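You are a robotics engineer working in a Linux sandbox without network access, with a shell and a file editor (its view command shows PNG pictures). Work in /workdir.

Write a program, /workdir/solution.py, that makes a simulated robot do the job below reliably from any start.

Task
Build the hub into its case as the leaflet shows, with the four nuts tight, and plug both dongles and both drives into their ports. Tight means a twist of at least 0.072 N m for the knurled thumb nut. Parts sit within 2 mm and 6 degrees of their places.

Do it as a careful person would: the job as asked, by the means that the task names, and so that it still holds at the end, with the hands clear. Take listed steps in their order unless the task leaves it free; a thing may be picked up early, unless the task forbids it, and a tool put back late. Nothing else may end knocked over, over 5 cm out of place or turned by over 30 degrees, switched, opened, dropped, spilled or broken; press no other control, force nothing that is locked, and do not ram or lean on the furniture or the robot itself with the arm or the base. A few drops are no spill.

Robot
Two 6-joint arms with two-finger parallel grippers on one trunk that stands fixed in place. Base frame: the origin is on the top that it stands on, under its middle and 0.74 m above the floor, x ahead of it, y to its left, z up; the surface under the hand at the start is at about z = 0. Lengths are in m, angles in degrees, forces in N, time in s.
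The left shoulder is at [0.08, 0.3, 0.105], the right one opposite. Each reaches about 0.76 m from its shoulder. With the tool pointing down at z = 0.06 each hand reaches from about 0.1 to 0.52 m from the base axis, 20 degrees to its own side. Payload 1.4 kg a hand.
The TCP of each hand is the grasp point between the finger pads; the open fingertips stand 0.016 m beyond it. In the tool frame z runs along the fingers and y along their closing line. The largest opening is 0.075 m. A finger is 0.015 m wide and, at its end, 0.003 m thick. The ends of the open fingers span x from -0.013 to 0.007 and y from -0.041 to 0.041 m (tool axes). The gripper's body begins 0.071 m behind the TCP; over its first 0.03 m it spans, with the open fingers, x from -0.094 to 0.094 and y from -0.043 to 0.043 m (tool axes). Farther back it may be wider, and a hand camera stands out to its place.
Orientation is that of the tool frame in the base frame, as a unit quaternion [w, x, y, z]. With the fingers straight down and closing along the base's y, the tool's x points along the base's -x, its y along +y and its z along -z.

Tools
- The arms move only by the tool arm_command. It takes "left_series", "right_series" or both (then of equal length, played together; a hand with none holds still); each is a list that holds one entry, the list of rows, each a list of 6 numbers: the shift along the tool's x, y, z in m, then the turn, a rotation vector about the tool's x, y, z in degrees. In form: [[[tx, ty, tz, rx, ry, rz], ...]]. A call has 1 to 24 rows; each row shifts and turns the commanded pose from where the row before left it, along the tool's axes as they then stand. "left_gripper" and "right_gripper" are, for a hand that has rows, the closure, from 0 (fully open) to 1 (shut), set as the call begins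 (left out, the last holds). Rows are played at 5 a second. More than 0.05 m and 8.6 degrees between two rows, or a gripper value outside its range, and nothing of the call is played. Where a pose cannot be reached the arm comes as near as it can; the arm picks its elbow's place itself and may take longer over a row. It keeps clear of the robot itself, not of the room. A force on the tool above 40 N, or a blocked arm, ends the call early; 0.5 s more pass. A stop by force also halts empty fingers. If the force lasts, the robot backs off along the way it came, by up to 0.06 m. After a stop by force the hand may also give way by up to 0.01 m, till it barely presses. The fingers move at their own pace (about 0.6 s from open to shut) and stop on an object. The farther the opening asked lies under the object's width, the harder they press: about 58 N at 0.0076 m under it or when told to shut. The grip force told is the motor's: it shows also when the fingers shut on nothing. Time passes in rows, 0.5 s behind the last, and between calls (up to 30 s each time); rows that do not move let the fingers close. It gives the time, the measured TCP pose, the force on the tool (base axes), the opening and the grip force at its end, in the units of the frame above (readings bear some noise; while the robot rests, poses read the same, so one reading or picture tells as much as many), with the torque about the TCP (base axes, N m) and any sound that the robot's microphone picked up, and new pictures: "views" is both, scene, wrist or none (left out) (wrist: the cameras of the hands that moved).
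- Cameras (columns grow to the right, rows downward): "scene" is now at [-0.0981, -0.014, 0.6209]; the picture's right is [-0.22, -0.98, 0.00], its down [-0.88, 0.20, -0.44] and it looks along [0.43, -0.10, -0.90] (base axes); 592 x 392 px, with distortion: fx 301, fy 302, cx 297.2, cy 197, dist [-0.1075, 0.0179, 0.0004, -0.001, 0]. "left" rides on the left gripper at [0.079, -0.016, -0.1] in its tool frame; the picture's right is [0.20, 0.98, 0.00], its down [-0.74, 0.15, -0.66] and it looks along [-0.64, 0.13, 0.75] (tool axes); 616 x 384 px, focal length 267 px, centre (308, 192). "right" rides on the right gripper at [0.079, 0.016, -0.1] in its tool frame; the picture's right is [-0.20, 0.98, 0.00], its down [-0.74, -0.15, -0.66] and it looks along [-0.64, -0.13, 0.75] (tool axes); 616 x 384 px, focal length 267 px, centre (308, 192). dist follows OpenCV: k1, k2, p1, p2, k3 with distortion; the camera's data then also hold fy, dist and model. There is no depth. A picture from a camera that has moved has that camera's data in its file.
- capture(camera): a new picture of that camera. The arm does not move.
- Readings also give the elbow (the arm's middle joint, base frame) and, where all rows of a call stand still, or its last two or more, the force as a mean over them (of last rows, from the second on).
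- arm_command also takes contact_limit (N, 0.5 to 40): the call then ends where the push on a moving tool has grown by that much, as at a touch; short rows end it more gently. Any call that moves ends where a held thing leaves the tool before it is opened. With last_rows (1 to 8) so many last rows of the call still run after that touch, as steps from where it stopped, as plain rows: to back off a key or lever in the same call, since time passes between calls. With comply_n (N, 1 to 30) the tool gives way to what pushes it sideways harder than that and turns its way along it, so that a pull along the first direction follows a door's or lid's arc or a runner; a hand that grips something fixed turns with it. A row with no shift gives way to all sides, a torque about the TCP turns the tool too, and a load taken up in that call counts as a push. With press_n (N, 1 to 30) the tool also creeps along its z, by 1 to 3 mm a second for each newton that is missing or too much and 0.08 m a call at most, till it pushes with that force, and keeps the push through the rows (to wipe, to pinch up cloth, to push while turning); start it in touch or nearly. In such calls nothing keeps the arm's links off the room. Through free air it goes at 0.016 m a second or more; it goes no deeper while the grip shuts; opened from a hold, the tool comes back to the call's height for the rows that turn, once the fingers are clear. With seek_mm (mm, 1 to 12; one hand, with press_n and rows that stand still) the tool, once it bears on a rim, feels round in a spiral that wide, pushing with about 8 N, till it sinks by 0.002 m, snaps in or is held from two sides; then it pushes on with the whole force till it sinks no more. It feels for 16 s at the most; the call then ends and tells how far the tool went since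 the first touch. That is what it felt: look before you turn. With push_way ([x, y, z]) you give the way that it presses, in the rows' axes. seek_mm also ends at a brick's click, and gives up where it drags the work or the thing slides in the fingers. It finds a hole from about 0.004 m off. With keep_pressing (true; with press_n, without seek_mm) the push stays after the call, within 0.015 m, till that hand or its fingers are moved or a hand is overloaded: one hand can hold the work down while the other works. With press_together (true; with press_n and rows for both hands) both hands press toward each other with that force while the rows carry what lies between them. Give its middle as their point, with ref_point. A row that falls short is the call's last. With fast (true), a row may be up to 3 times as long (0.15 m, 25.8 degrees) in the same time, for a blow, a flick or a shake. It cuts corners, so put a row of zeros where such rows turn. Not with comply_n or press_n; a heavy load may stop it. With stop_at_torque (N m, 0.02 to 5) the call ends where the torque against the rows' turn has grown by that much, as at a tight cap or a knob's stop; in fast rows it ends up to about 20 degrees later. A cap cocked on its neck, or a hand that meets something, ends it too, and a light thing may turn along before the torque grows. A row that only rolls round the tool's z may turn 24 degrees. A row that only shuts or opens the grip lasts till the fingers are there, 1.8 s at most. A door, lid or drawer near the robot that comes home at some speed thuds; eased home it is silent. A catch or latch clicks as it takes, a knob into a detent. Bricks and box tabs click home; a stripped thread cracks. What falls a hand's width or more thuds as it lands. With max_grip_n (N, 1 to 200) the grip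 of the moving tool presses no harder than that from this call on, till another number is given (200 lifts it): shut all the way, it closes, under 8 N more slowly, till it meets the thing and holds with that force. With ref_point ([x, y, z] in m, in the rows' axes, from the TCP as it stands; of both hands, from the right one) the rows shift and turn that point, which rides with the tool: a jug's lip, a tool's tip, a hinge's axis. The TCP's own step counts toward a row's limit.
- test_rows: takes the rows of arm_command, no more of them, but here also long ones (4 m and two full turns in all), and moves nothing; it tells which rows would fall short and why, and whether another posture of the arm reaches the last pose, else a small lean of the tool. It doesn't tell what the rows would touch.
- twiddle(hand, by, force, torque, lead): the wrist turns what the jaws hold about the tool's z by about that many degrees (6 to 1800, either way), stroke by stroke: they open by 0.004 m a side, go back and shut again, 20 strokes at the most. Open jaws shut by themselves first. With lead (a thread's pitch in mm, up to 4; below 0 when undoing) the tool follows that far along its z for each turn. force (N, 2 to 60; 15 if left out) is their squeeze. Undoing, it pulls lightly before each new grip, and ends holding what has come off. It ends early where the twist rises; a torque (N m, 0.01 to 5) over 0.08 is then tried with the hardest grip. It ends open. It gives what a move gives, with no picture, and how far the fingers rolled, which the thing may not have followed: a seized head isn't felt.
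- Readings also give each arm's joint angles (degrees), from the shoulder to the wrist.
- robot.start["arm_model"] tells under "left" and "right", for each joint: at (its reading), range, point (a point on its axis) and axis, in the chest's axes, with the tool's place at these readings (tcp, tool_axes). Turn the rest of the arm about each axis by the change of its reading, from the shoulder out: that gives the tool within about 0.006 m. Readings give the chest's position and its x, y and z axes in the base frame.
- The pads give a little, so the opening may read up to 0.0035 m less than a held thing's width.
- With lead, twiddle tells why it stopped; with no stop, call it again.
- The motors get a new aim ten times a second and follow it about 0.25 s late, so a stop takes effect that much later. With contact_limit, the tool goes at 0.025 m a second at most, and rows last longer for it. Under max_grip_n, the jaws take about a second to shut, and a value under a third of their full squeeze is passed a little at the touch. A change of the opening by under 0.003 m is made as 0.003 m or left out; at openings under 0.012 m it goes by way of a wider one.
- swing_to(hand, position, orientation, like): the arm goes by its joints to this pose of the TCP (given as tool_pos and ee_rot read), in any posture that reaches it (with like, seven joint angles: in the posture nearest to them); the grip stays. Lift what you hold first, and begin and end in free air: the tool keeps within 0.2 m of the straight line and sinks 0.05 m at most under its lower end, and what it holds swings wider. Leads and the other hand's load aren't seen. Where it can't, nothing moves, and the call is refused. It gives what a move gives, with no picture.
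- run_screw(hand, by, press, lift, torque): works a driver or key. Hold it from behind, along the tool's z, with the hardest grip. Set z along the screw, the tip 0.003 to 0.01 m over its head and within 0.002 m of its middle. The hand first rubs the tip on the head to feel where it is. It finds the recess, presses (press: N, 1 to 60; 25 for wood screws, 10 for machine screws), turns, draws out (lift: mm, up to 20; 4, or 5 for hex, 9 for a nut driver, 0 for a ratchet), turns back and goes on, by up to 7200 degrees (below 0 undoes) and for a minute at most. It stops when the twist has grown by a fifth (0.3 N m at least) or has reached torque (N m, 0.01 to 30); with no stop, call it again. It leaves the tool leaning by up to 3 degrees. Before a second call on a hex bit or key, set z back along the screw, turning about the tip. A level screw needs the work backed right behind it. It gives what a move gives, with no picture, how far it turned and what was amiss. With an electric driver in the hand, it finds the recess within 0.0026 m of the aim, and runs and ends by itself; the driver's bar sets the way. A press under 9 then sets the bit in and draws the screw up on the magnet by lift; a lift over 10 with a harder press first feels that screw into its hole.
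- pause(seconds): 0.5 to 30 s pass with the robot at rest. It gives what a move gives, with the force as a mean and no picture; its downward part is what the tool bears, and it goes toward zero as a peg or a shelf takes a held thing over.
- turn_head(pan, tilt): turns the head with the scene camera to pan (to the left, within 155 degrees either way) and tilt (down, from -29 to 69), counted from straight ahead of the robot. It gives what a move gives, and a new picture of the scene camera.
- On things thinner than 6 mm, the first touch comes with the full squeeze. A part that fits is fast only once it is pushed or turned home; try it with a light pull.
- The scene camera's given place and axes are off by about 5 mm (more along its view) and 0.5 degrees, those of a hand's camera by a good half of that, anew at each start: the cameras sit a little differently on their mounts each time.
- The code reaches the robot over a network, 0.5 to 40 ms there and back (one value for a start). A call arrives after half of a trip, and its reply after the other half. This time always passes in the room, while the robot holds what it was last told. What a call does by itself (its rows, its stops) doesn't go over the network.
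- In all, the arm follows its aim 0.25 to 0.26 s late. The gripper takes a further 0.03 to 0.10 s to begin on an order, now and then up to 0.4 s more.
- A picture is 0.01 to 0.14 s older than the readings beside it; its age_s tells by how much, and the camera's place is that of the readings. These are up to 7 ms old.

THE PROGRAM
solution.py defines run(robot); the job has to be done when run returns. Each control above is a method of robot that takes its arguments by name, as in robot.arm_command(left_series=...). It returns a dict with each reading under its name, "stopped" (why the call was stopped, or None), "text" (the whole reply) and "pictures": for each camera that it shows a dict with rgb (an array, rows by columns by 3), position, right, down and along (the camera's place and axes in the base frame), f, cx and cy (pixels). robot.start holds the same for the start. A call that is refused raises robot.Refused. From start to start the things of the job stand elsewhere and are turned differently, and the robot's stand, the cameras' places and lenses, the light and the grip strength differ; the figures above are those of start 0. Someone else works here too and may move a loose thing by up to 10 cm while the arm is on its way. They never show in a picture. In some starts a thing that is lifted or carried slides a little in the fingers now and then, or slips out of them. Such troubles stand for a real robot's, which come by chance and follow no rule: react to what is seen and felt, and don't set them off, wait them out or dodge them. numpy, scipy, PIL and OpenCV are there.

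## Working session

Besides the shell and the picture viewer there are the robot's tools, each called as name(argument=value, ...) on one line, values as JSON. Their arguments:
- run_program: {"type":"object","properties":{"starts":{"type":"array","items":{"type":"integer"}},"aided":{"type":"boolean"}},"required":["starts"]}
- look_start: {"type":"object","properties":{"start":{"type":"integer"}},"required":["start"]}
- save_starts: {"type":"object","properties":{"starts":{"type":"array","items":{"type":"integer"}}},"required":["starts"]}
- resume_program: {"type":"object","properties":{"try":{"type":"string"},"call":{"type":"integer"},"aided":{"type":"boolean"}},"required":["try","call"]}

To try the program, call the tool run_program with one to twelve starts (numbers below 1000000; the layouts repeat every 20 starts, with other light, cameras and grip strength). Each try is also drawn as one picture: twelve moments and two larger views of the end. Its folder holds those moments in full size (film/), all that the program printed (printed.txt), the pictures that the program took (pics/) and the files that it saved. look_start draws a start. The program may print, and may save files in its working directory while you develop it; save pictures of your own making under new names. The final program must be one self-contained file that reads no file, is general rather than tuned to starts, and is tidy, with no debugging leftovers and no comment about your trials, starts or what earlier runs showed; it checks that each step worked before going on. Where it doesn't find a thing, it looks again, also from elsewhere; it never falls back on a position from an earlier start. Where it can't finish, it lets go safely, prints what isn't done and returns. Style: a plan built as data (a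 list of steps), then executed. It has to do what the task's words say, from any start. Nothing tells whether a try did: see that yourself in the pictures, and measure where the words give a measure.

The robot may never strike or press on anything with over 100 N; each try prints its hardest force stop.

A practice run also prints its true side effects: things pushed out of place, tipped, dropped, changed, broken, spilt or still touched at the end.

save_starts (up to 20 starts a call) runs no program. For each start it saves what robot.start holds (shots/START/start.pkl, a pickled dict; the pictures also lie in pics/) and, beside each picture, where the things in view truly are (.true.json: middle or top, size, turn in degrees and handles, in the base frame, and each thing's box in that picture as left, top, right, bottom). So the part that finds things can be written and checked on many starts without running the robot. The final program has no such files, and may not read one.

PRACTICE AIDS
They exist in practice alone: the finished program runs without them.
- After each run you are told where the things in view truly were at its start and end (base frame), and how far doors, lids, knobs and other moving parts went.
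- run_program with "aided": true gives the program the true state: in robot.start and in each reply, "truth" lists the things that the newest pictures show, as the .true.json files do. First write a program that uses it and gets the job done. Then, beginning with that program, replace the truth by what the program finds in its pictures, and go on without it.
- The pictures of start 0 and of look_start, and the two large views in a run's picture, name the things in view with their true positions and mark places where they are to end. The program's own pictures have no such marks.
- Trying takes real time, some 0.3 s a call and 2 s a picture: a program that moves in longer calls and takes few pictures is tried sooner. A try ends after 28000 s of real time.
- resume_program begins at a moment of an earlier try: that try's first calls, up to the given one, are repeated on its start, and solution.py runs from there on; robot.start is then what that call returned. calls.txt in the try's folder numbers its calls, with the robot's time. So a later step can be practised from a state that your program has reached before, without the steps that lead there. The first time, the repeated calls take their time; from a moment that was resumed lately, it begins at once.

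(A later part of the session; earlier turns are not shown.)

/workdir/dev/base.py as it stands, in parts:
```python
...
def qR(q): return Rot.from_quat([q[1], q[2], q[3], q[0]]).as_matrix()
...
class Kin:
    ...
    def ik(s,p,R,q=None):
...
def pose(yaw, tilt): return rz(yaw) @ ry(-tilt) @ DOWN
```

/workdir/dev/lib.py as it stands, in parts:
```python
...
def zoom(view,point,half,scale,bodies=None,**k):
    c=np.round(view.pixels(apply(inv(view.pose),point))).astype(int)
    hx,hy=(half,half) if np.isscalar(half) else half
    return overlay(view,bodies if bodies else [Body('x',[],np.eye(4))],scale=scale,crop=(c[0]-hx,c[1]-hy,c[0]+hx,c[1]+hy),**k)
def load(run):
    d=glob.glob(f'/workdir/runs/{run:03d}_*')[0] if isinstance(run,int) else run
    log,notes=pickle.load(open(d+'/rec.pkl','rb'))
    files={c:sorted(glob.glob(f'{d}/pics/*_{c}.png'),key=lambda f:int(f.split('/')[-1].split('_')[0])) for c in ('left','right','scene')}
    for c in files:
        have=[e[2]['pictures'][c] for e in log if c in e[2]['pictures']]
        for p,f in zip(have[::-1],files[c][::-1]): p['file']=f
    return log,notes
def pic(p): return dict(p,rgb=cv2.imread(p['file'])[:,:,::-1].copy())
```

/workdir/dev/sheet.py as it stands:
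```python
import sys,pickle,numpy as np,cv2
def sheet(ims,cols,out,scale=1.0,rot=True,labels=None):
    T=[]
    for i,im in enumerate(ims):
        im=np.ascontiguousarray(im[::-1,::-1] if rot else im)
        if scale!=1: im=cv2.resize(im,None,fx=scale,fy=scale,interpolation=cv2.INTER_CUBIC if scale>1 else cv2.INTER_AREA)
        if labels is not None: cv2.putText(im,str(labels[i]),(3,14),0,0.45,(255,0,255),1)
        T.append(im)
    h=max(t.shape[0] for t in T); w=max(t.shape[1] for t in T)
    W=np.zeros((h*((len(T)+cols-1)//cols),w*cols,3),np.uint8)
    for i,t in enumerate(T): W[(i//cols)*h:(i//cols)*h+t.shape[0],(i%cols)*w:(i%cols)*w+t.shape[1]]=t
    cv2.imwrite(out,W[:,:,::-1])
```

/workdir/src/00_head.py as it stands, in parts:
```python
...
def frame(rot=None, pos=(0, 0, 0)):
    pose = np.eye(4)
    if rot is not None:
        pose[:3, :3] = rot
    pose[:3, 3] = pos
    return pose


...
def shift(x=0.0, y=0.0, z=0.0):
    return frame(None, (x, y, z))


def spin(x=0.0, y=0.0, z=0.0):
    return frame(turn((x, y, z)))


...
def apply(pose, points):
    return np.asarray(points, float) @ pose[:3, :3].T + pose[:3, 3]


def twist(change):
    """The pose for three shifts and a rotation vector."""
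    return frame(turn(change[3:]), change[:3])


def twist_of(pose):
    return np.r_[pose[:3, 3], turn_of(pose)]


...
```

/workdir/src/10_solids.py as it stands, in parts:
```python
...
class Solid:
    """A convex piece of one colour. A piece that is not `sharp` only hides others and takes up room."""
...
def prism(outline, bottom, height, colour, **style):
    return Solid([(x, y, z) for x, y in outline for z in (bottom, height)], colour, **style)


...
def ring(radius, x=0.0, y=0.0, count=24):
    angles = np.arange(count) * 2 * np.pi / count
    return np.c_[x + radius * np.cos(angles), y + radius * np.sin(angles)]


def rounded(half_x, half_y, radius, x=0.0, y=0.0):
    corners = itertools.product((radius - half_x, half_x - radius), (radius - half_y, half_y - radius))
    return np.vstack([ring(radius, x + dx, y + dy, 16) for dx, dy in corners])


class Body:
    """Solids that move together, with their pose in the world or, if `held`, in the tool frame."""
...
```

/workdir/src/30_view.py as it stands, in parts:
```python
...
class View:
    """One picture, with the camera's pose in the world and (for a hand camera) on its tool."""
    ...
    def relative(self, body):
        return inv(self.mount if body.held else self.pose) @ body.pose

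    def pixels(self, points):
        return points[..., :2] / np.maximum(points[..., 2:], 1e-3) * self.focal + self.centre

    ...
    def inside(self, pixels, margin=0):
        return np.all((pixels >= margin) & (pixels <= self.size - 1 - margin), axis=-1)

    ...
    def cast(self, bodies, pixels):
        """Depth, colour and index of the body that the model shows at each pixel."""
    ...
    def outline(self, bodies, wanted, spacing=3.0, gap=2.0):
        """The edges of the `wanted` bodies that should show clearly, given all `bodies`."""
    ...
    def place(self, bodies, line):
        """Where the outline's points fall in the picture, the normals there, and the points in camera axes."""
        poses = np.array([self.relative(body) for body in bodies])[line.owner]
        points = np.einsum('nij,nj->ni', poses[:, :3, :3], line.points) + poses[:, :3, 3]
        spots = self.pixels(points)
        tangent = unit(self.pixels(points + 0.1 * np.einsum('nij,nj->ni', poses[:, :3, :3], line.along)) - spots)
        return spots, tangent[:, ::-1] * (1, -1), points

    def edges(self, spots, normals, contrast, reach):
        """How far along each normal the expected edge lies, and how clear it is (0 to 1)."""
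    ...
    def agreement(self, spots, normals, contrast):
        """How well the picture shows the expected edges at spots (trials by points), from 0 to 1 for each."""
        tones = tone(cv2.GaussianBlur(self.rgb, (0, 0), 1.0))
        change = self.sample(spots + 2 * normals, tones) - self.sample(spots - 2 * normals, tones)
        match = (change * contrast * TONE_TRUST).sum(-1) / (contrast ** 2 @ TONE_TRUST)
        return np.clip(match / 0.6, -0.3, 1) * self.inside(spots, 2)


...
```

run_program(starts=[0,2,12], aided=true)

```text
start 0: the program ran to its end; ended at 235 s after 230 calls; force stops 0; side effects: none; picture: runs/007_start0/film.png
truly, at the start (base frame, m): soldered hub middle [0.321, 0.18, 0.028], turned -90.0 degrees; case cover middle [0.321, -0.09, 0.026], turned -90.0 degrees; knurled thumb nut middle [0.428, 0.233, 0.015], turned 5.0 degrees; knurled thumb nut middle [0.441, 0.162, 0.015], turned -59.0 degrees; short dongle middle [0.399, 0.155, 0.023], turned -90.0 degrees; long drive middle [0.387, -0.11, 0.023], turned -90.0 degrees; short dongle middle [0.399, -0.065, 0.023], turned -90.0 degrees; long drive middle [0.387, 0.2, 0.023], turned -90.0 degrees; yellow towel middle [0.311, 0.431, 0.022], its own corners [[0.363, 0.542, 0.007], [0.267, 0.53, 0.001], [0.25, 0.473, 0.009], [0.389, 0.339, 0.001]], 20% lying open; teal t-shirt middle [0.268, -0.529, 0.046], its own corners (two of the hem, then the upper outer ends) [[0.169, -0.486, 0.002], [0.201, -0.505, 0.001], [0.171, -0.569, 0.03], [0.171, -0.554, 0.004]], the middle of its top edge [0.326, -0.55, 0.078], 12% lying open; case bottom middle [0.311, 0.045, 0.043], turned -90.0 degrees; case kit board middle [0.321, 0.045, 0.015], turned -90.0 degrees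; hub case leaflet middle [0.593, 0.047, 0.133], turned -91.0 degrees
truly, at the end (base frame, m): soldered hub middle [0.321, 0.18, 0.028], turned -90.0 degrees; case cover middle [0.321, -0.09, 0.026], turned -90.0 degrees; short spacer middle [0.206, 0.15, 0.019], turned -90.0 degrees; long spacer middle [0.165, 0.123, 0.003], turned 178.0 degrees; long spacer middle [0.163, 0.055, 0.006], turned 69.0 degrees; long spacer middle [0.26, -0.014, 0.016], turned -179.0 degrees; knurled thumb nut middle [0.37, 0.03, 0.015], turned 173.0 degrees; knurled thumb nut middle [0.335, 0.091, 0.015], turned 38.0 degrees; short dongle middle [0.399, 0.155, 0.023], turned -90.0 degrees; long drive middle [0.387, -0.11, 0.023], turned -90.0 degrees; short dongle middle [0.399, -0.065, 0.023], turned -90.0 degrees; long drive middle [0.387, 0.2, 0.023], turned -90.0 degrees; yellow towel middle [0.311, 0.431, 0.022], its own corners [[0.363, 0.542, 0.007], [0.267, 0.53, 0.001], [0.25, 0.473, 0.009], [0.389, 0.339, 0.001]], 20% lying open; teal t-shirt middle [0.268, -0.529, 0.046], its own corners (two of the hem, then the upper outer ends) [[0.169, -0.486, 0.002], [0.201, -0.505, 0.001], [0.171, -0.569, 0.03], [0.171, -0.554, 0.004]], the middle of its top edge [0.326, -0.55, 0.078], 12% lying open; case bottom middle [0.311, 0.045, 0.043], turned -90.0 degrees; case kit board middle [0.321, 0.045, 0.015], turned -90.0 degrees

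start 2: the program ran to its end; ended at 255 s after 230 calls; force stops 0; side effects: none; picture: runs/007_start2/film.png
truly, at the start (base frame, m): soldered hub middle [0.321, 0.08, 0.028], turned -90.0 degrees; case cover middle [0.321, -0.19, 0.026], turned -90.0 degrees; knurled thumb nut middle [0.463, -0.164, 0.015], turned -32.0 degrees; knurled thumb nut middle [0.439, 0.161, 0.015], turned 110.0 degrees; short dongle middle [0.399, 0.055, 0.023], turned -90.0 degrees; long drive middle [0.387, -0.21, 0.023], turned -90.0 degrees; short dongle middle [0.399, -0.165, 0.023], turned -90.0 degrees; long drive middle [0.387, 0.1, 0.023], turned -90.0 degrees; yellow towel middle [0.311, 0.331, 0.022], its own corners [[0.363, 0.442, 0.007], [0.267, 0.43, 0.001], [0.25, 0.373, 0.009], [0.389, 0.239, 0.001]], 20% lying open; case bottom middle [0.311, -0.055, 0.043], turned -90.0 degrees; case kit board middle [0.321, -0.055, 0.015], turned -90.0 degrees; hub case leaflet middle [0.597, -0.032, 0.133], turned -90.0 degrees; teal t-shirt middle [0.268, -0.629, 0.046], its own corners (two of the hem, then the upper outer ends) [[0.169, -0.586, 0.002], [0.201, -0.605, 0.001], [0.171, -0.669, 0.03], [0.171, -0.654, 0.004]], the middle of its top edge [0.326, -0.65, 0.078], 12% lying open
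truly, at the end (base frame, m): soldered hub middle [0.321, 0.08, 0.028], turned -90.0 degrees; case cover middle [0.321, -0.19, 0.026], turned -90.0 degrees; short spacer middle [0.206, 0.05, 0.019], turned -90.0 degrees; short spacer middle [0.206, 0.086, 0.019], turned -90.0 degrees; long spacer middle [0.146, 0.08, 0.006], turned -125.0 degrees; long spacer middle [0.251, -0.04, 0.016], turned -45.0 degrees; knurled thumb nut middle [0.463, -0.164, 0.015], turned -32.0 degrees; knurled thumb nut middle [0.37, -0.049, 0.015], turned 147.0 degrees; knurled thumb nut middle [0.438, 0.032, 0.015], turned -108.0 degrees; short dongle middle [0.399, 0.055, 0.023], turned -90.0 degrees; long drive middle [0.387, -0.21, 0.023], turned -90.0 degrees; short dongle middle [0.399, -0.165, 0.023], turned -90.0 degrees; long drive middle [0.387, 0.1, 0.023], turned -90.0 degrees; yellow towel middle [0.311, 0.331, 0.022], its own corners [[0.363, 0.442, 0.007], [0.267, 0.43, 0.001], [0.25, 0.373, 0.009], [0.389, 0.239, 0.001]], 20% lying open; case bottom middle [0.311, -0.055, 0.043], turned -90.0 degrees; case kit board middle [0.321, -0.055, 0.015], turned -90.0 degrees

start 12: the program ran to its end; ended at 238 s after 230 calls; force stops 0; side effects: none; picture: runs/007_start12/film.png
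truly, at the start (base frame, m): soldered hub middle [0.271, 0.18, 0.028], turned -90.0 degrees; case cover middle [0.271, -0.09, 0.026], turned -90.0 degrees; knurled thumb nut middle [0.231, 0.127, 0.015], turned 30.0 degrees; knurled thumb nut middle [0.266, -0.018, 0.015], turned 177.0 degrees; knurled thumb nut middle [0.228, -0.004, 0.015], turned -177.0 degrees; short dongle middle [0.349, 0.155, 0.023], turned -90.0 degrees; long drive middle [0.337, -0.11, 0.023], turned -90.0 degrees; short dongle middle [0.349, -0.065, 0.023], turned -90.0 degrees; long drive middle [0.337, 0.2, 0.023], turned -90.0 degrees; yellow towel middle [0.261, 0.431, 0.022], its own corners [[0.313, 0.542, 0.007], [0.217, 0.53, 0.001], [0.2, 0.473, 0.009], [0.339, 0.339, 0.001]], 20% lying open; hub case leaflet middle [0.543, 0.069, 0.133], turned -91.0 degrees; teal t-shirt middle [0.218, -0.529, 0.046], its own corners (two of the hem, then the upper outer ends) [[0.119, -0.486, 0.002], [0.151, -0.505, 0.001], [0.121, -0.569, 0.03], [0.121, -0.554, 0.004]], the middle of its top edge [0.276, -0.55, 0.078], 12% lying open; case bottom middle [0.261, 0.045, 0.043], turned -90.0 degrees; case kit board middle [0.271, 0.045, 0.015], turned -90.0 degrees
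truly, at the end (base frame, m): soldered hub middle [0.271, 0.18, 0.028], turned -90.0 degrees; case cover middle [0.271, -0.09, 0.026], turned -90.0 degrees; short spacer middle [0.156, 0.15, 0.019], turned -90.0 degrees; long spacer middle [0.089, -0.068, 0.006], turned 58.0 degrees; long spacer middle [0.158, 0.086, 0.016], turned -117.0 degrees; long spacer middle [0.142, -0.027, 0.016], turned -4.0 degrees; long spacer middle [0.064, -0.117, 0.006], turned -167.0 degrees; knurled thumb nut middle [0.231, 0.127, 0.015], turned 30.0 degrees; knurled thumb nut middle [0.392, 0.033, 0.015], turned -53.0 degrees; knurled thumb nut middle [0.266, -0.018, 0.015], turned 177.0 degrees; knurled thumb nut middle [0.228, -0.004, 0.015], turned -177.0 degrees; short dongle middle [0.349, 0.155, 0.023], turned -90.0 degrees; long drive middle [0.337, -0.11, 0.023], turned -90.0 degrees; short dongle middle [0.349, -0.065, 0.023], turned -90.0 degrees; long drive middle [0.337, 0.2, 0.023], turned -90.0 degrees; yellow towel middle [0.261, 0.431, 0.022], its own corners [[0.313, 0.542, 0.007], [0.217, 0.53, 0.001], [0.2, 0.473, 0.009], [0.339, 0.339, 0.001]], 20% lying open
```

```bash
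ls /workdir/runs
```

```text
002_start0
003_start0
004_start0
005_start0
006_start0
007_start0
007_start12
007_start2
```

```bash
cd /workdir && cat > /tmp/steps.py <<'EOF'
exec(open('/workdir/dev/lib.py').read())
from base import Kin,qR
np.set_printoptions(precision=2, suppress=True, linewidth=220)
for run in ('007_start0','007_start2'):
    log,notes=load('/workdir/runs/'+run); K=Kin(log[0][2],'left')
    if run.endswith('0'):
        print([(e[1].get('left_gripper'),e[2]['left_grip_width'],e[2]['left_finger_force']) for e in log[1:14] if e[0]=='arm_command'])
        print(log[3][2].keys(), sum('left' in e[2]['pictures'] for e in log), len(glob.glob('/workdir/runs/007_start0/pics/*_left.png')))
    p0=notes[0][0]
    for ax in range(3):
        N=notes[ax*32:ax*32+32]
        if run.endswith('0') or ax==0:
            print('cmd ',np.array([(n[0]-p0)[ax]*1000 for n in N]).round(1))
            for k in range(3): print('  m',k,np.array([(np.array(log[n[2]][2]['left_tool_pos'])-p0)[k]*1000 for n in N]).round(1))
    E=[]
    for cp,cR,i in notes:
        r=log[i][2]; q0=np.array(r['left_joint angles'])[K.IDX]
        qm,_=K.ik(np.array(r['left_tool_pos']),qR(r['left_ee_rot']),q0); qc,_=K.ik(cp,cR,q0); E.append(qc-qm)
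    E=np.array(E); print(E.min(0),E.max(0))
EOF
python3 /tmp/steps.py
```

```text
[(None, 0.0749, 0.0), (0, 0.0749, 0.1), (0.3, 0.053, 0.1), (0.6, 0.03, 0.1), (0.8, 0.0148, 0.0), (0.9, 0.0082, 0.0), (1.0, 0.0, 44.4)]
dict_keys(['stopped', 'text', 'taken', 'truth', 'pictures']) 33 33
cmd  [ 0.   0.5  1.   1.5  2.   2.5  3.   3.5  4.   4.5  5.   5.5  5.   4.5  4.   3.5  3.   2.5  2.   1.5  1.   0.5  0.  -0.5 -1.  -1.5 -2.  -2.5 -2.  -1.5 -1.  -0.5]
  m 0 [ 0.2  0.1  0.3  1.4  1.4  2.2  2.4  2.3  2.6  2.6  4.1  4.   4.1  3.9  3.7  3.7  2.9  3.1  3.1  2.4  2.4  1.8  1.8  1.4 -0.3 -0.3 -0.3 -2.2 -2.  -2.1 -1.9 -1.9]
  m 1 [ 1.   0.9  1.   0.4  0.4  0.5  0.8  0.8  1.2  1.2  1.1  1.1  1.1  0.8  0.4  0.4 -0.3 -0.1 -0.1  0.1  0.1  0.4  0.4  0.5 -0.2 -0.4 -0.4  0.2  0.3  0.3  0.5  0.5]
  m 2 [-1.3 -1.3 -1.2 -0.2 -0.2 -0.3 -0.4  0.  -1.1 -1.1 -0.8 -0.7 -0.7 -0.7 -1.  -1.1 -0.6 -0.7 -0.7 -1.5 -1.5 -1.  -1.1 -0.8 -0.9 -1.  -1.  -1.6 -1.7 -1.6 -1.7 -1.7]
cmd  [ 0.5  1.   1.5  2.   2.5  3.   3.5  4.   4.5  5.   5.5  6.   5.5  5.   4.5  4.   3.5  3.   2.5  2.   1.5  1.   0.5  0.  -0.5 -1.  -1.5 -2.  -1.5 -1.  -0.5  0. ]
  m 0 [-1.2 -1.2 -1.2 -1.  -0.4 -0.7 -1.2 -0.8 -0.8 -1.  -0.2 -0.2 -0.2 -0.2 -0.5 -0.5 -0.8 -1.1 -0.8 -0.9 -0.5 -0.4 -0.4 -0.7 -0.9 -0.9 -0.7 -0.7 -0.7 -0.6 -0.6 -0.1]
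  m 1 [ 0.9  0.9  0.9  1.2  1.7  1.4  2.1  2.4  2.4  3.5  4.3  4.5  4.3  4.3  3.9  3.9  3.5  3.   3.3  3.   2.5  2.6  2.6  1.4  1.1  1.1 -0.3 -0.3 -0.3 -0.2 -0.3  0.5]
  m 2 [-1.5 -1.5 -1.5 -1.5 -1.1 -1.3 -1.3 -1.8 -1.8 -1.4 -1.7 -1.2 -1.3 -1.3 -1.3 -1.3 -1.5 -1.3 -1.4 -1.5 -1.1 -0.9 -0.9 -0.7 -0.7 -0.7 -0.7 -0.7 -0.7 -0.6 -0.7 -0.6]
cmd  [ 0.5  1.   1.5  2.   2.5  3.   3.5  4.   4.5  5.   5.5  6.   5.5  5.   4.5  4.   3.5  3.   2.5  2.   1.5  1.   0.5  0.  -0.5 -1.  -1.5 -2.  -1.5 -1.  -0.5  0. ]
  m 0 [-0.2 -0.6 -0.6 -1.2 -0.9 -1.6 -0.6 -0.8 -0.8 -0.6 -1.  -0.6 -0.6 -0.6 -0.7 -0.7 -0.3 -0.4 -0.6 -0.7 -0.6 -0.7 -0.9 -0.2 -0.9 -0.9  0.  -0.1 -0.1 -0.2 -0.4 -0.9]
  m 1 [ 0.3  0.4  0.4  0.5  0.4  0.7  1.1  0.5  0.1  0.5  0.6  0.3  0.3  0.3  0.1  0.1  0.  -0.1  0.1 -0.1  0.1  0.1  0.1  0.3  0.2  0.2  0.4  0.3  0.4  0.6  0.5  0.4]
  m 2 [-0.6 -0.6 -0.5  0.1  0.6  1.   1.1  1.4  3.2  3.1  3.3  4.2  4.2  4.2  4.2  4.2  4.1  4.1  3.   2.9  2.   2.   0.9  0.4 -0.7 -0.7 -1.3 -1.3 -1.3 -1.6 -1.6 -1.2]
[-0.31 -0.26 -0.99  0.17  0.01 -0.17] [0.32 0.69 0.02 0.9  0.23 0.56]
cmd  [ 0.   0.5  1.   1.5  2.   2.5  3.   3.5  4.   4.5  5.   5.5  5.   4.5  4.   3.5  3.   2.5  2.   1.5  1.   0.5  0.  -0.5 -1.  -1.5 -2.  -2.5 -2.  -1.5 -1.  -0.5]
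  m 0 [-0.8  0.1  0.2  0.6  0.6  1.9  3.   3.   3.   4.   4.1  4.9  5.3  5.1  5.1  5.1  5.   4.6  4.4  3.7  3.8  3.6  2.7  2.6  2.1  1.1  1.1 -0.3 -0.1 -0.1  0.2  0.2]
  m 1 [-0.4 -0.9 -0.9 -0.6 -0.2  0.5  0.2  0.2  0.2  0.   0.   0.   1.   0.8  0.8  0.8  0.8  0.   0.3  0.2  0.2  0.  -0.5 -0.5 -1.2 -0.2 -0.2 -0.7 -0.5 -0.5 -0.3 -0.3]
  m 2 [-1.9 -1.  -1.  -1.  -1.  -1.1 -1.1 -1.1 -1.1 -1.1 -1.1 -1.  -1.  -1.  -1.  -1.  -1.  -1.2 -1.5 -1.5 -1.5 -1.5 -1.3 -1.3 -0.7 -1.6 -1.6 -1.2 -1.2 -1.2 -1.3 -1.3]
[-0.43 -0.95 -0.37 -0.45 -0.6  -0.51] [ 0.15  0.11  0.75  0.35 -0.26  0.2 ]
```

```bash
cd /workdir && python3 - <<'EOF'
exec(open('/workdir/dev/lib.py').read())
log=pickle.load(open('runs/004_start0/log.pkl','rb'))
def c(i,x0,y0,x1,y1,s):
    im=log[i][4]['rgb'][:290][::-1,::-1][y0:y1,x0:x1]
    return cv2.resize(im,None,fx=s,fy=s,interpolation=cv2.INTER_CUBIC)
sheet([c(18,0,105,210,255,4),c(9,180,125,390,275,4)],2,'/tmp/a.png',rot=False)
EOF
```

```text
(no output)
```

View /tmp/a.png

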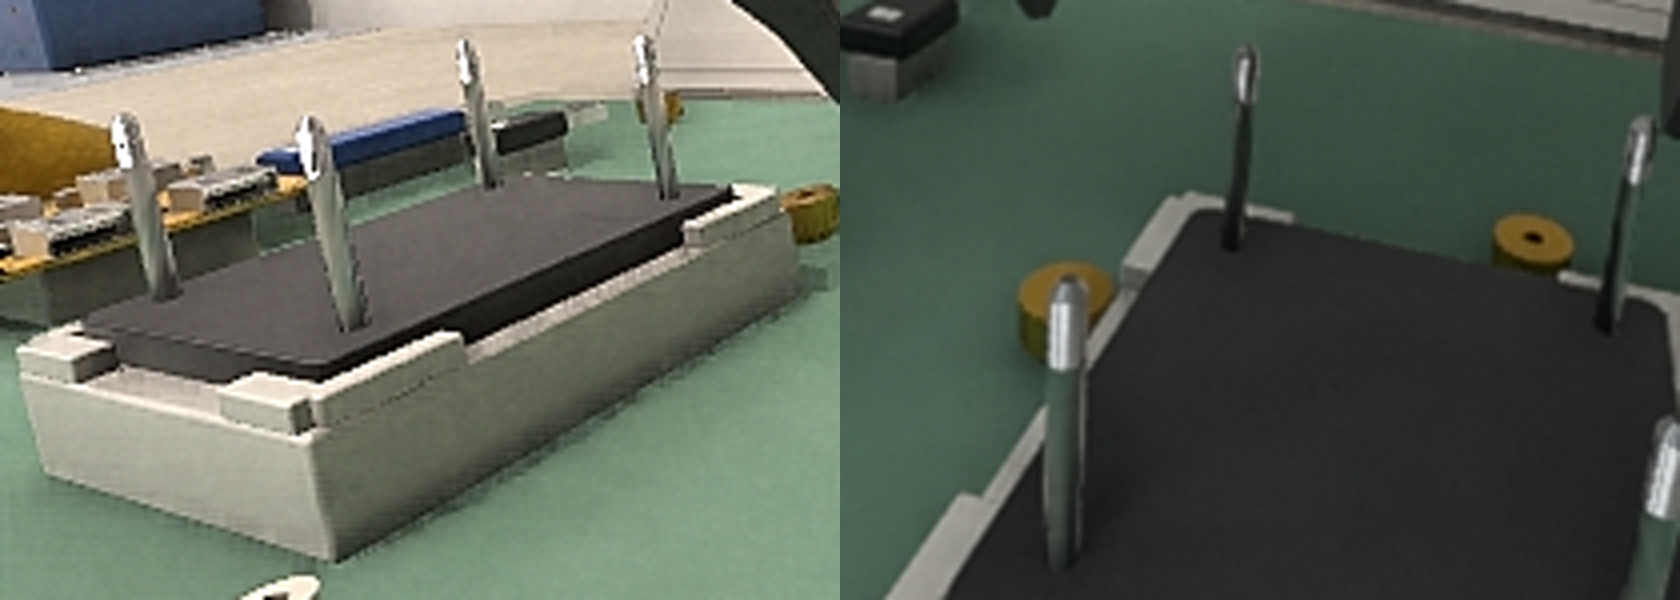

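```bash
cd /workdir && cat > dev/kitfit.py <<'EOF'
exec(open('/workdir/dev/lib.py').read())
from base import Kin,qR
Rm=Rotation.from_matrix(np.c_[[0.2030,0.9792,0],[-0.7387,0.1528,-0.6564],[-0.6427,0.1335,0.7544]]).as_matrix()
MO={'left':frame(Rm,[78.9,-16.5,-100.5]),'right':frame(np.diag([1,-1,1])@Rm@np.diag([-1,1,1]),[78.9,16.5,-100.5])}
GREEN,WOOD,TABLE,WHITE,BLACK,PCB,STEEL,RED,BLUE,BRASS,DARK,GLASS=(88,128,100),(140,105,65),(165,155,138),(165,165,158),(44,44,48),(185,125,25),(160,160,160),(165,42,36),(30,60,140),(145,105,28),(48,48,46),(78,112,132)
FV=np.array([[6.3, -0.43, 13.36], [6.65, 2.22, 13.81], [-4.0, -0.4, 13.41], [-4.0, 2.0, 13.5], [6.63, -0.43, -0.53], [6.92, 6.98, -13.51], [-26.58, 0.3, -11.47], [-23.48, 2.64, -9.67], [-16.29, -0.39, -0.08], [3.4, 2.43, -49.74], [7.11, 22.11, -49.96], [-61.37, 2.56, -50.52], [-62.0, 10.0, -50.0]])
def fingers(w,V=FV):
    return [Body('f',[Solid((V*(1,s,1))[:9],DARK),Solid((V*(1,s,1))[[4,5,6,7,9,10,11,12]],DARK),box((-60,9),(-12*s,28*s),(-80,-46),DARK,sharp=False)],shift(y=s*w/2),True) for s in (-1,1)]
D0=dict(bx=150,by=220,nx=35,ny=35,nz=26,fz=29,fi=31.3,fl=18,fm=18,ch=31,cz=30,cr=3,px=23,py=23,pr=1.5,pz=58,pt=60,ptr=0.5,pegr=3,pegz=15,pegx=-75,
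 hh=27,hr=2.5,hz0=24,hz=25.6,ux=11,uw=6.5,uy0=13,uy1=27,uz=31.3,hpx=15,hpy=15,kh=29,kr=3,kz0=24,kz=27,kpx=17,kpy=15,
 dw=8,dz0=19,dz=26,d0=38,d1=82,gw=7.5,g0=62,g1=82,cw=6,c1=94,cz0=20.25,cz1=24.75,dpw=5,dp0=40,dp1=80,gp0=64,sr=4,s0=15,s1=23,dr=1.5)
def kit(d,B):
    d=type('D',(),d); T=shift(B[0],B[1]); S=(-1,1); out=[]
    out.append(Body('table',[box((-2000,2000),(-2000,2000),(-9,0),TABLE,sharp=False)],np.eye(4)))
    out.append(Body('board',[box((-d.bx,d.bx),(-d.by,d.by),(0,10),WOOD,top=GREEN)],T))
    n=[box((-d.nx,d.nx),(-d.ny,d.ny),(10,d.nz),WHITE)]
    for a in S:
        for b in S: n+=[box((a*d.fl,a*d.nx),(b*d.fi,b*d.ny),(d.nz,d.fz),WHITE),box((a*d.fi,a*d.nx),(b*d.fm,b*(d.fi-0.3)),(d.nz,d.fz),WHITE)]
    out.append(Body('nest',n,T@shift(-10)))
    out.append(Body('case',[prism(rounded(d.ch,d.ch,d.cr),26,d.cz,BLACK)],T@shift(-10)))
    out.append(Body('posts',[Solid(np.r_[np.c_[ring(d.pr,a*d.px,b*d.py,16),np.full(16,d.cz)],np.c_[ring(d.pr,a*d.px,b*d.py,16),np.full(16,d.pz)],np.c_[ring(d.ptr,a*d.px,b*d.py,16),np.full(16,d.pt)]],(130,135,130)) for a in S for b in S],T@shift(-10)))
    out.append(Body('pegs',[prism(ring(d.pegr,x,y),10,d.pegz,WHITE) for x in (-115,d.pegx) for y in (-141,-105,105,141)],T))
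    out.append(Body('short',[prism(ring(d.sr,-115,y),d.s0,d.s1,RED) for y in (-141,-105,105,141)],T))
    out.append(Body('hub',[prism(rounded(d.hh,d.hh,d.hr),d.hz0,d.hz,PCB)]+[box((a*d.ux-d.uw,a*d.ux+d.uw),(b*d.uy0,b*d.uy1),(d.hz,d.uz),STEEL) for a in S for b in S]+[box((-27,-18),(-4,4),(d.hz,d.hz+4),STEEL,sharp=False)],T@shift(0,135)))
    out.append(Body('stands',[box((-d.hpx,d.hpx),(135-d.hpy,135+d.hpy),(10,d.hz0),WHITE),box((-d.kpx,d.kpx),(-135-d.kpy,-135+d.kpy),(10,d.kz0),WHITE)]+[box((x0,d.dp1),(s*y-d.dpw,s*y+d.dpw),(10,d.dz0),WHITE) for s in S for x0,y in ((d.dp0,155),(d.gp0,110))],T))
    out.append(Body('cover',[prism(rounded(d.kh,d.kh,d.kr),d.kz0,d.kz,GLASS)],T@shift(0,-135)))
    for s in S:
        con=box((d.d1,d.c1),(-d.cw,d.cw),(d.cz0,d.cz1),STEEL)
        def body(x0,x1,w,col): return Solid([p for z,i in ((d.dz0,1),(d.dz0+0.3*d.dr,0.3),(d.dz0+d.dr,0),(d.dz-d.dr,0),(d.dz-0.3*d.dr,0.3),(d.dz,1)) for p in np.c_[rounded((x1-x0)/2-i*d.dr,w-i*d.dr,d.dr*(1.2-i),(x0+x1)/2),np.full(64,z)]],col)
        out.append(Body('drive',[body(d.d0,d.d1,d.dw,BLUE if s>0 else RED),con],T@shift(0,s*155)))
        out.append(Body('dongle',[body(d.g0,d.g1,d.gw,BLACK),con],T@shift(0,s*110)))
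    return out
def views_of(run):
    log,_=load('/workdir/runs/'+run); out=[]; last=log[0][2]
    B=1000*np.array([t for t in last['truth'] if t['name']=='case kit board'][0]['centre'])
    for name,a,r in log[1:]:
        if 'left_tool_pos' in r: last=r
        if name=='capture': out.append(dict(run=run,side=a['camera'],pic=r['pictures'][a['camera']],w=1000*last[a['camera']+'_grip_width'],q=np.array(last[a['camera']+'_joint angles']),B=B,r=last,start=log[0][2]))
    return out
EOF
cat > /tmp/init.py <<'EOF'
exec(open('/workdir/dev/kitfit.py').read())
allv=[]
for run in ('007_start0','007_start2','007_start12'):
    VS=views_of(run); W=kit(D0,VS[0]['B'])
    for side in MO:
        vs=[v for v in VS if v['side']==side]
        v=View(pic(vs[0]['pic']),mount=MO[side]); F=fingers(vs[0]['w'])
        back=Body('back',[box((-5000,5000),(-5000,5000),(900,901),TABLE,sharp=False)],np.eye(4),True)
        def put(t): v.mount=MO[side]@twist(t)
        f=Fit([v],F+[back],F,put,[2,2,4,.2,.2,.2],reaches=(12,8,5,3,2)); mount=v.mount; print(run,side,f.values,f.share)
        for d in vs: d['mount']=mount
        for d in vs[6:]:
            v=View(pic(d['pic']),mount=mount); bodies=W+fingers(d['w']); base=v.given@inv(MO[side])@mount
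            piv=inv(mount)
            v.pose=base; line=v.outline(bodies,W[1:],spacing=8,gap=1); sp,n,pts=v.place(bodies,line)
            best=None
            for roll in (-4,-2,0,2,4):
              for dz in (-6,0,6):
                p=apply(inv(twist([0,0,dz,0,0,roll])),pts); G=np.array(list(itertools.product(np.arange(-4.5,4.6,0.5),repeat=2)))
                Ts=np.array([inv(spin(a,b,0))[:3,:3] for a,b in G])
                sc=v.agreement(v.pixels(np.einsum('kij,nj->kni',Ts,p)),n,line.contrast).mean(1)
                if best is None or sc.max()>best[0]: best=(sc.max(),twist([0,0,dz,0,0,roll])@spin(*G[sc.argmax()],0))
            b2=base@best[1]
            def put(t): v.pose=b2@twist(t)
            f=Fit([v],bodies,W[1:],put,[10,10,10,5,5,5],reaches=(8,6,4,3,2))
            d['pose']=v.pose; d['share']=f.share; d['err']=twist_of(inv(base@piv)@v.pose@piv); allv.append(d)
        E=np.array([d['err'] for d in vs[6:]]); print(np.array([d['share'] for d in vs[6:]])); print(np.median(E,0),E.std(0))
pickle.dump(allv,open('/tmp/allv.pkl','wb'))
EOF
time python3 /tmp/init.py
```

```text
007_start0 left [ 0.7396  2.6634  8.5127 -0.0596 -0.1051 -0.4986] 0.9666666666666667
[0.5325 0.6419 0.4501 0.5258 0.4909 0.7698 0.5517 0.4561 0.5276 0.4738 0.5415 0.5249 0.5559 0.5894 0.5601 0.5007 0.5604 0.5788 0.5797 0.5584 0.5831 0.5329 0.477  0.4706 0.5131 0.5388]
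[ 7.7976  5.0215  0.0007 -0.3349  1.6467 -2.7048] [6.4276 4.8129 2.71   1.5105 0.7635 0.5555]
007_start0 right [-2.9978 -2.0413  2.8779 -0.0075  0.0249  0.004 ] 0.9942196531791907
[0.4604 0.5641 0.553  0.6736 0.4819 0.5362 0.5556 0.5134 0.5954 0.5426 0.5541 0.5265 0.5909 0.6029 0.4789 0.5341 0.5714 0.6662 0.6002 0.5029 0.6077 0.5223 0.5811 0.5877 0.5755 0.5264]
[ 0.2581  6.4839  0.7342  0.8247 -1.9805 -2.7163] [4.7087 2.6485 2.3423 1.1903 0.9892 0.4535]
007_start2 left [ 0.3393 -3.6037 -3.4104 -0.1753 -0.0123  0.1053] 1.0
[0.5048 0.493  0.5501 0.5674 0.3607 0.5525 0.5255 0.5318 0.4477 0.5201 0.5027 0.5576 0.566  0.487  0.5319 0.5342 0.3487 0.5114 0.5031 0.5696 0.4773 0.4778 0.5181 0.4428 0.5256 0.5591]
[ 0.7946 -6.4138  0.0348 -1.2077 -2.6589 -1.9908] [5.1411 3.0724 3.2213 1.995  1.3479 0.7232]
007_start2 right [ 1.6563 -0.5631 -1.7999 -0.0234  0.1517 -0.1287] 0.9090909090909091
[0.4703 0.443  0.5636 0.4768 0.5952 0.537  0.5738 0.5421 0.5528 0.5233 0.614  0.4374 0.568  0.5924 0.4948 0.4759 0.6117 0.4733 0.5803 0.5888 0.5635 0.5529 0.5207 0.554  0.5281 0.5702]
[ 4.1636 -0.8924  0.4734  0.5027 -0.1476  2.9373] [2.6934 3.3715 2.2378 0.382  0.7843 0.2456]
007_start12 left [ 1.3049  0.6808  5.6617 -0.0278 -0.0743 -0.0529] 0.9325842696629213
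[0.5212 0.6059 0.4902 0.54   0.5929 0.7819 0.5368 0.5997 0.4704 0.3748 0.5371 0.487  0.5027 0.5859 0.4718 0.4721 0.5393 0.5667 0.5446 0.4933 0.5224 0.5298 0.4005 0.4643 0.4004 0.5061]
[-0.0459  4.1003 -0.2549 -2.5046 -0.187   5.5636] [1.5199 2.1609 2.7827 1.0254 1.9714 0.2939]
007_start12 right [-0.9731  0.067  -2.0251  0.0714  0.0477 -0.0516] 0.9751552795031055
[0.5024 0.5994 0.5165 0.6475 0.4825 0.4365 0.5176 0.7297 0.4615 0.4588 0.5932 0.4548 0.4078 0.4599 0.5074 0.4865 0.5485 0.5028 0.4818 0.6367 0.5045 0.5092 0.5663 0.4748 0.5124 0.4599]
[ 4.0692  3.2193  0.9906 -0.6078 -0.389  -0.1296] [2.3038 1.6687 1.8802 0.3623 0.3847 0.3223]
real	1m17.035s
user	1m13.782s
sys	0m6.971s
```

```bash
cd /workdir && cat > dev/ba.py <<'EOF'
exec(open('/workdir/dev/kitfit.py').read())
from scipy.spatial import cKDTree
def ba(allv,D,reaches,fixed=(),kit=kit):
    D=dict(D); keys=[k for k in D if k not in fixed]
    VW=[View(pic(d['pic']),d['pose'],d['mount']) for d in allv]
    for reach in reaches:
        W0=kit(D,(0,0)); disp=[[] for b in W0]; E=[np.concatenate([s.ends for s in b.solids]) for b in W0]
        for k in keys:
            W1=kit(dict(D,**{k:D[k]+0.002}),(0,0))
            for i,(b0,b1) in enumerate(zip(W0,W1)):
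                disp[i].append(np.concatenate([(s1.points[cKDTree(s1.points).query(s0.ends)[1]]-s0.ends)/0.002 for s0,s1 in zip(b0.solids,b1.solids)]))
        disp=[np.array(x) for x in disp]; rec=[]; cache={}
        for d,v in zip(allv,VW):
            key=tuple(d['B']); 
            if key not in cache: cache[key]=kit(D,d['B'])
            W=cache[key]; bodies=W+fingers(d['w'])
            line=v.outline(bodies,W[1:],3.0,1.5); sp,n,pts=v.place(bodies,line); o,c=v.edges(sp,n,line.contrast,reach)
            dn=np.c_[n*v.focal/pts[:,2:],-(n*v.focal*pts[:,:2]).sum(1)/pts[:,2]**2]
            Jc=np.c_[-dn,-np.radians(np.cross(pts,dn))]; Jd=np.zeros((len(sp),len(keys)))
            for i in set(line.owner):
                m=line.owner==i; P=line.points[m]; a=E[i][:,0]; ab=E[i][:,1]-a
                t=np.clip(((P[:,None]-a)*ab).sum(2)/(ab*ab).sum(1),0,1); e=np.linalg.norm(a+t[...,None]*ab-P[:,None],axis=2).argmin(1); t=t[np.arange(len(e)),e][:,None]
                dp=disp[i][:,e,0]*(1-t)+disp[i][:,e,1]*t
                Jd[m]=np.einsum('kni,ni->nk',dp@v.relative(W[i])[:3,:3].T,dn[m])
            c=c*np.where(line.owner==1,0.4,1)
            rec.append([Jc,Jd,o,c,np.zeros(6),line.owner])
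        x=np.zeros(len(keys))
        for sc in np.geomspace(reach,max(reach/4,0.4),6):
            H=np.eye(len(keys))*1.0; g=np.zeros(len(keys)); tmp=[]
            for Jc,Jd,o,c,y,_ in rec:
                w=c/(1+((o-Jc@y-Jd@x)/sc)**2)**2; A=np.linalg.inv((Jc.T*w)@Jc+0.01*np.eye(6)); Bm=(Jc.T*w)@Jd; gc=(Jc.T*w)@o
                H+=(Jd.T*w)@Jd-Bm.T@A@Bm; g+=(Jd.T*w)@o-Bm.T@A@gc; tmp.append((A,Bm,gc))
            x=np.linalg.solve(H,g)
            for r,(A,Bm,gc) in zip(rec,tmp): r[4]=A@(gc-Bm@x)
        for k,dx in zip(keys,x): D[k]+=dx
        for d,v,r in zip(allv,VW,rec):
            v.pose=d['pose']=v.pose@twist(r[4]); res=r[2]-r[0]@r[4]-r[1]@x; d['share']=np.mean((np.abs(res)<0.8)&(r[3]>0.3)); r.append(res)
            w=r[3]/(1+(res/0.45)**2)**2; d['info']=(r[0].T*w)@r[0]/0.25
        print(reach,'share',np.mean([d['share'] for d in allv]).round(3))
    own=np.concatenate([r[5] for r in rec]); res=np.concatenate([r[6] for r in rec]); c=np.concatenate([r[3] for r in rec])
    print({W0[i].kind+str(i):(round(float(np.mean((np.abs(res[own==i])<0.8)&(c[own==i]>0.3))),2),round(float(np.median(np.abs(res[(own==i)&(c>0.3)]))),2)) for i in set(own)})
    print({k:round(float(v),2) for k,v in D.items()})
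    return D
EOF
cat > /tmp/ba1.py <<'EOF'
exec(open('/workdir/dev/ba.py').read())
allv=pickle.load(open('/tmp/allv.pkl','rb'))
D=ba(allv,D0,(6,5,4,3,2,2),fixed=('dr','cr','hr','kr','ptr'))
pickle.dump((allv,D),open('/tmp/allv2.pkl','wb'))
EOF
time python3 /tmp/ba1.py
```

```text
6 share 0.733
5 share 0.771
4 share 0.773
3 share 0.775
2 share 0.772
2 share 0.773
{'board1': (0.8, 0.12), 'nest2': (0.89, 0.15), 'case3': (0.92, 0.13), 'posts4': (0.41, 0.56), 'pegs5': (0.52, 0.24), 'short6': (0.93, 0.19), 'hub7': (0.66, 0.21), 'stands8': (0.54, 0.27), 'cover9': (0.93, 0.14), 'drive10': (0.96, 0.12), 'dongle11': (0.93, 0.13), 'drive12': (0.95, 0.12), 'dongle13': (0.94, 0.13)}
{'bx': 147.53, 'by': 217.33, 'nx': 35.83, 'ny': 35.83, 'nz': 25.72, 'fz': 29.76, 'fi': 31.52, 'fl': 18.26, 'fm': 18.26, 'ch': 30.82, 'cz': 31.42, 'cr': 3.0, 'px': 23.5, 'py': 23.43, 'pr': 1.31, 'pz': 58.31, 'pt': 59.48, 'ptr': 0.5, 'pegr': 3.29, 'pegz': 15.02, 'pegx': -72.04, 'hh': 27.02, 'hr': 2.5, 'hz0': 24.65, 'hz': 25.44, 'ux': 11.81, 'uw': 6.86, 'uy0': 12.87, 'uy1': 26.97, 'uz': 31.38, 'hpx': 16.66, 'hpy': 16.48, 'kh': 28.97, 'kr': 3.0, 'kz0': 23.7, 'kz': 26.89, 'kpx': 16.64, 'kpy': 15.98, 'dw': 7.92, 'dz0': 19.18, 'dz': 25.88, 'd0': 38.09, 'd1': 81.74, 'gw': 7.3, 'g0': 62.16, 'g1': 81.69, 'cw': 6.05, 'c1': 93.8, 'cz0': 24.55, 'cz1': 24.85, 'dpw': 4.91, 'dp0': 39.18, 'dp1': 80.87, 'gp0': 63.36, 'sr': 3.61, 's0': 14.84, 's1': 22.66, 'dr': 1.5}
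real	0m37.344s
user	0m42.459s
sys	0m0.659s
```

```bash
cd /workdir && cat > /tmp/ov.py <<'EOF'
exec(open('/workdir/dev/ba.py').read())
allv,D=pickle.load(open('/tmp/allv2.pkl','rb'))
def best(P,k=1,low=False):
    sc=[]
    for d in allv:
        v=View(dict(d['pic'],rgb=np.zeros((384,616,3))),d['pose'],d['mount']); p=apply(inv(d['pose']),np.array(P)+(d['B'][0],d['B'][1],0)); uv=v.pixels(p)
        ok=p[2]>20 and v.inside(uv,45) and v.cast(fingers(d['w']),uv+np.array([[0,0],[20,20],[-20,20]]))[2].max()<0
        sc.append(p[2]+(3*d['pose'][2,3] if low else 0) if ok else 1e9)
    return [allv[i] for i in np.argsort(sc)[:k]]
ims=[]
for P,low in (((0,135,26),0),((0,135,26),1),((65,-135,22),1),((-100,-130,14),0),((-145,100,10),1),((0,-135,26),0)):
    d=best(P,1,low)[0]; v=View(pic(d['pic']),d['pose'],d['mount']); W=kit(D,d['B'])
    ims.append(zoom(v,np.array(P)+(d['B'][0],d['B'][1],0),(70,50),4,W+fingers(d['w'])))
sheet(ims,3,'/tmp/a.png')
EOF
python3 /tmp/ov.py
```

```text
(no output)
```

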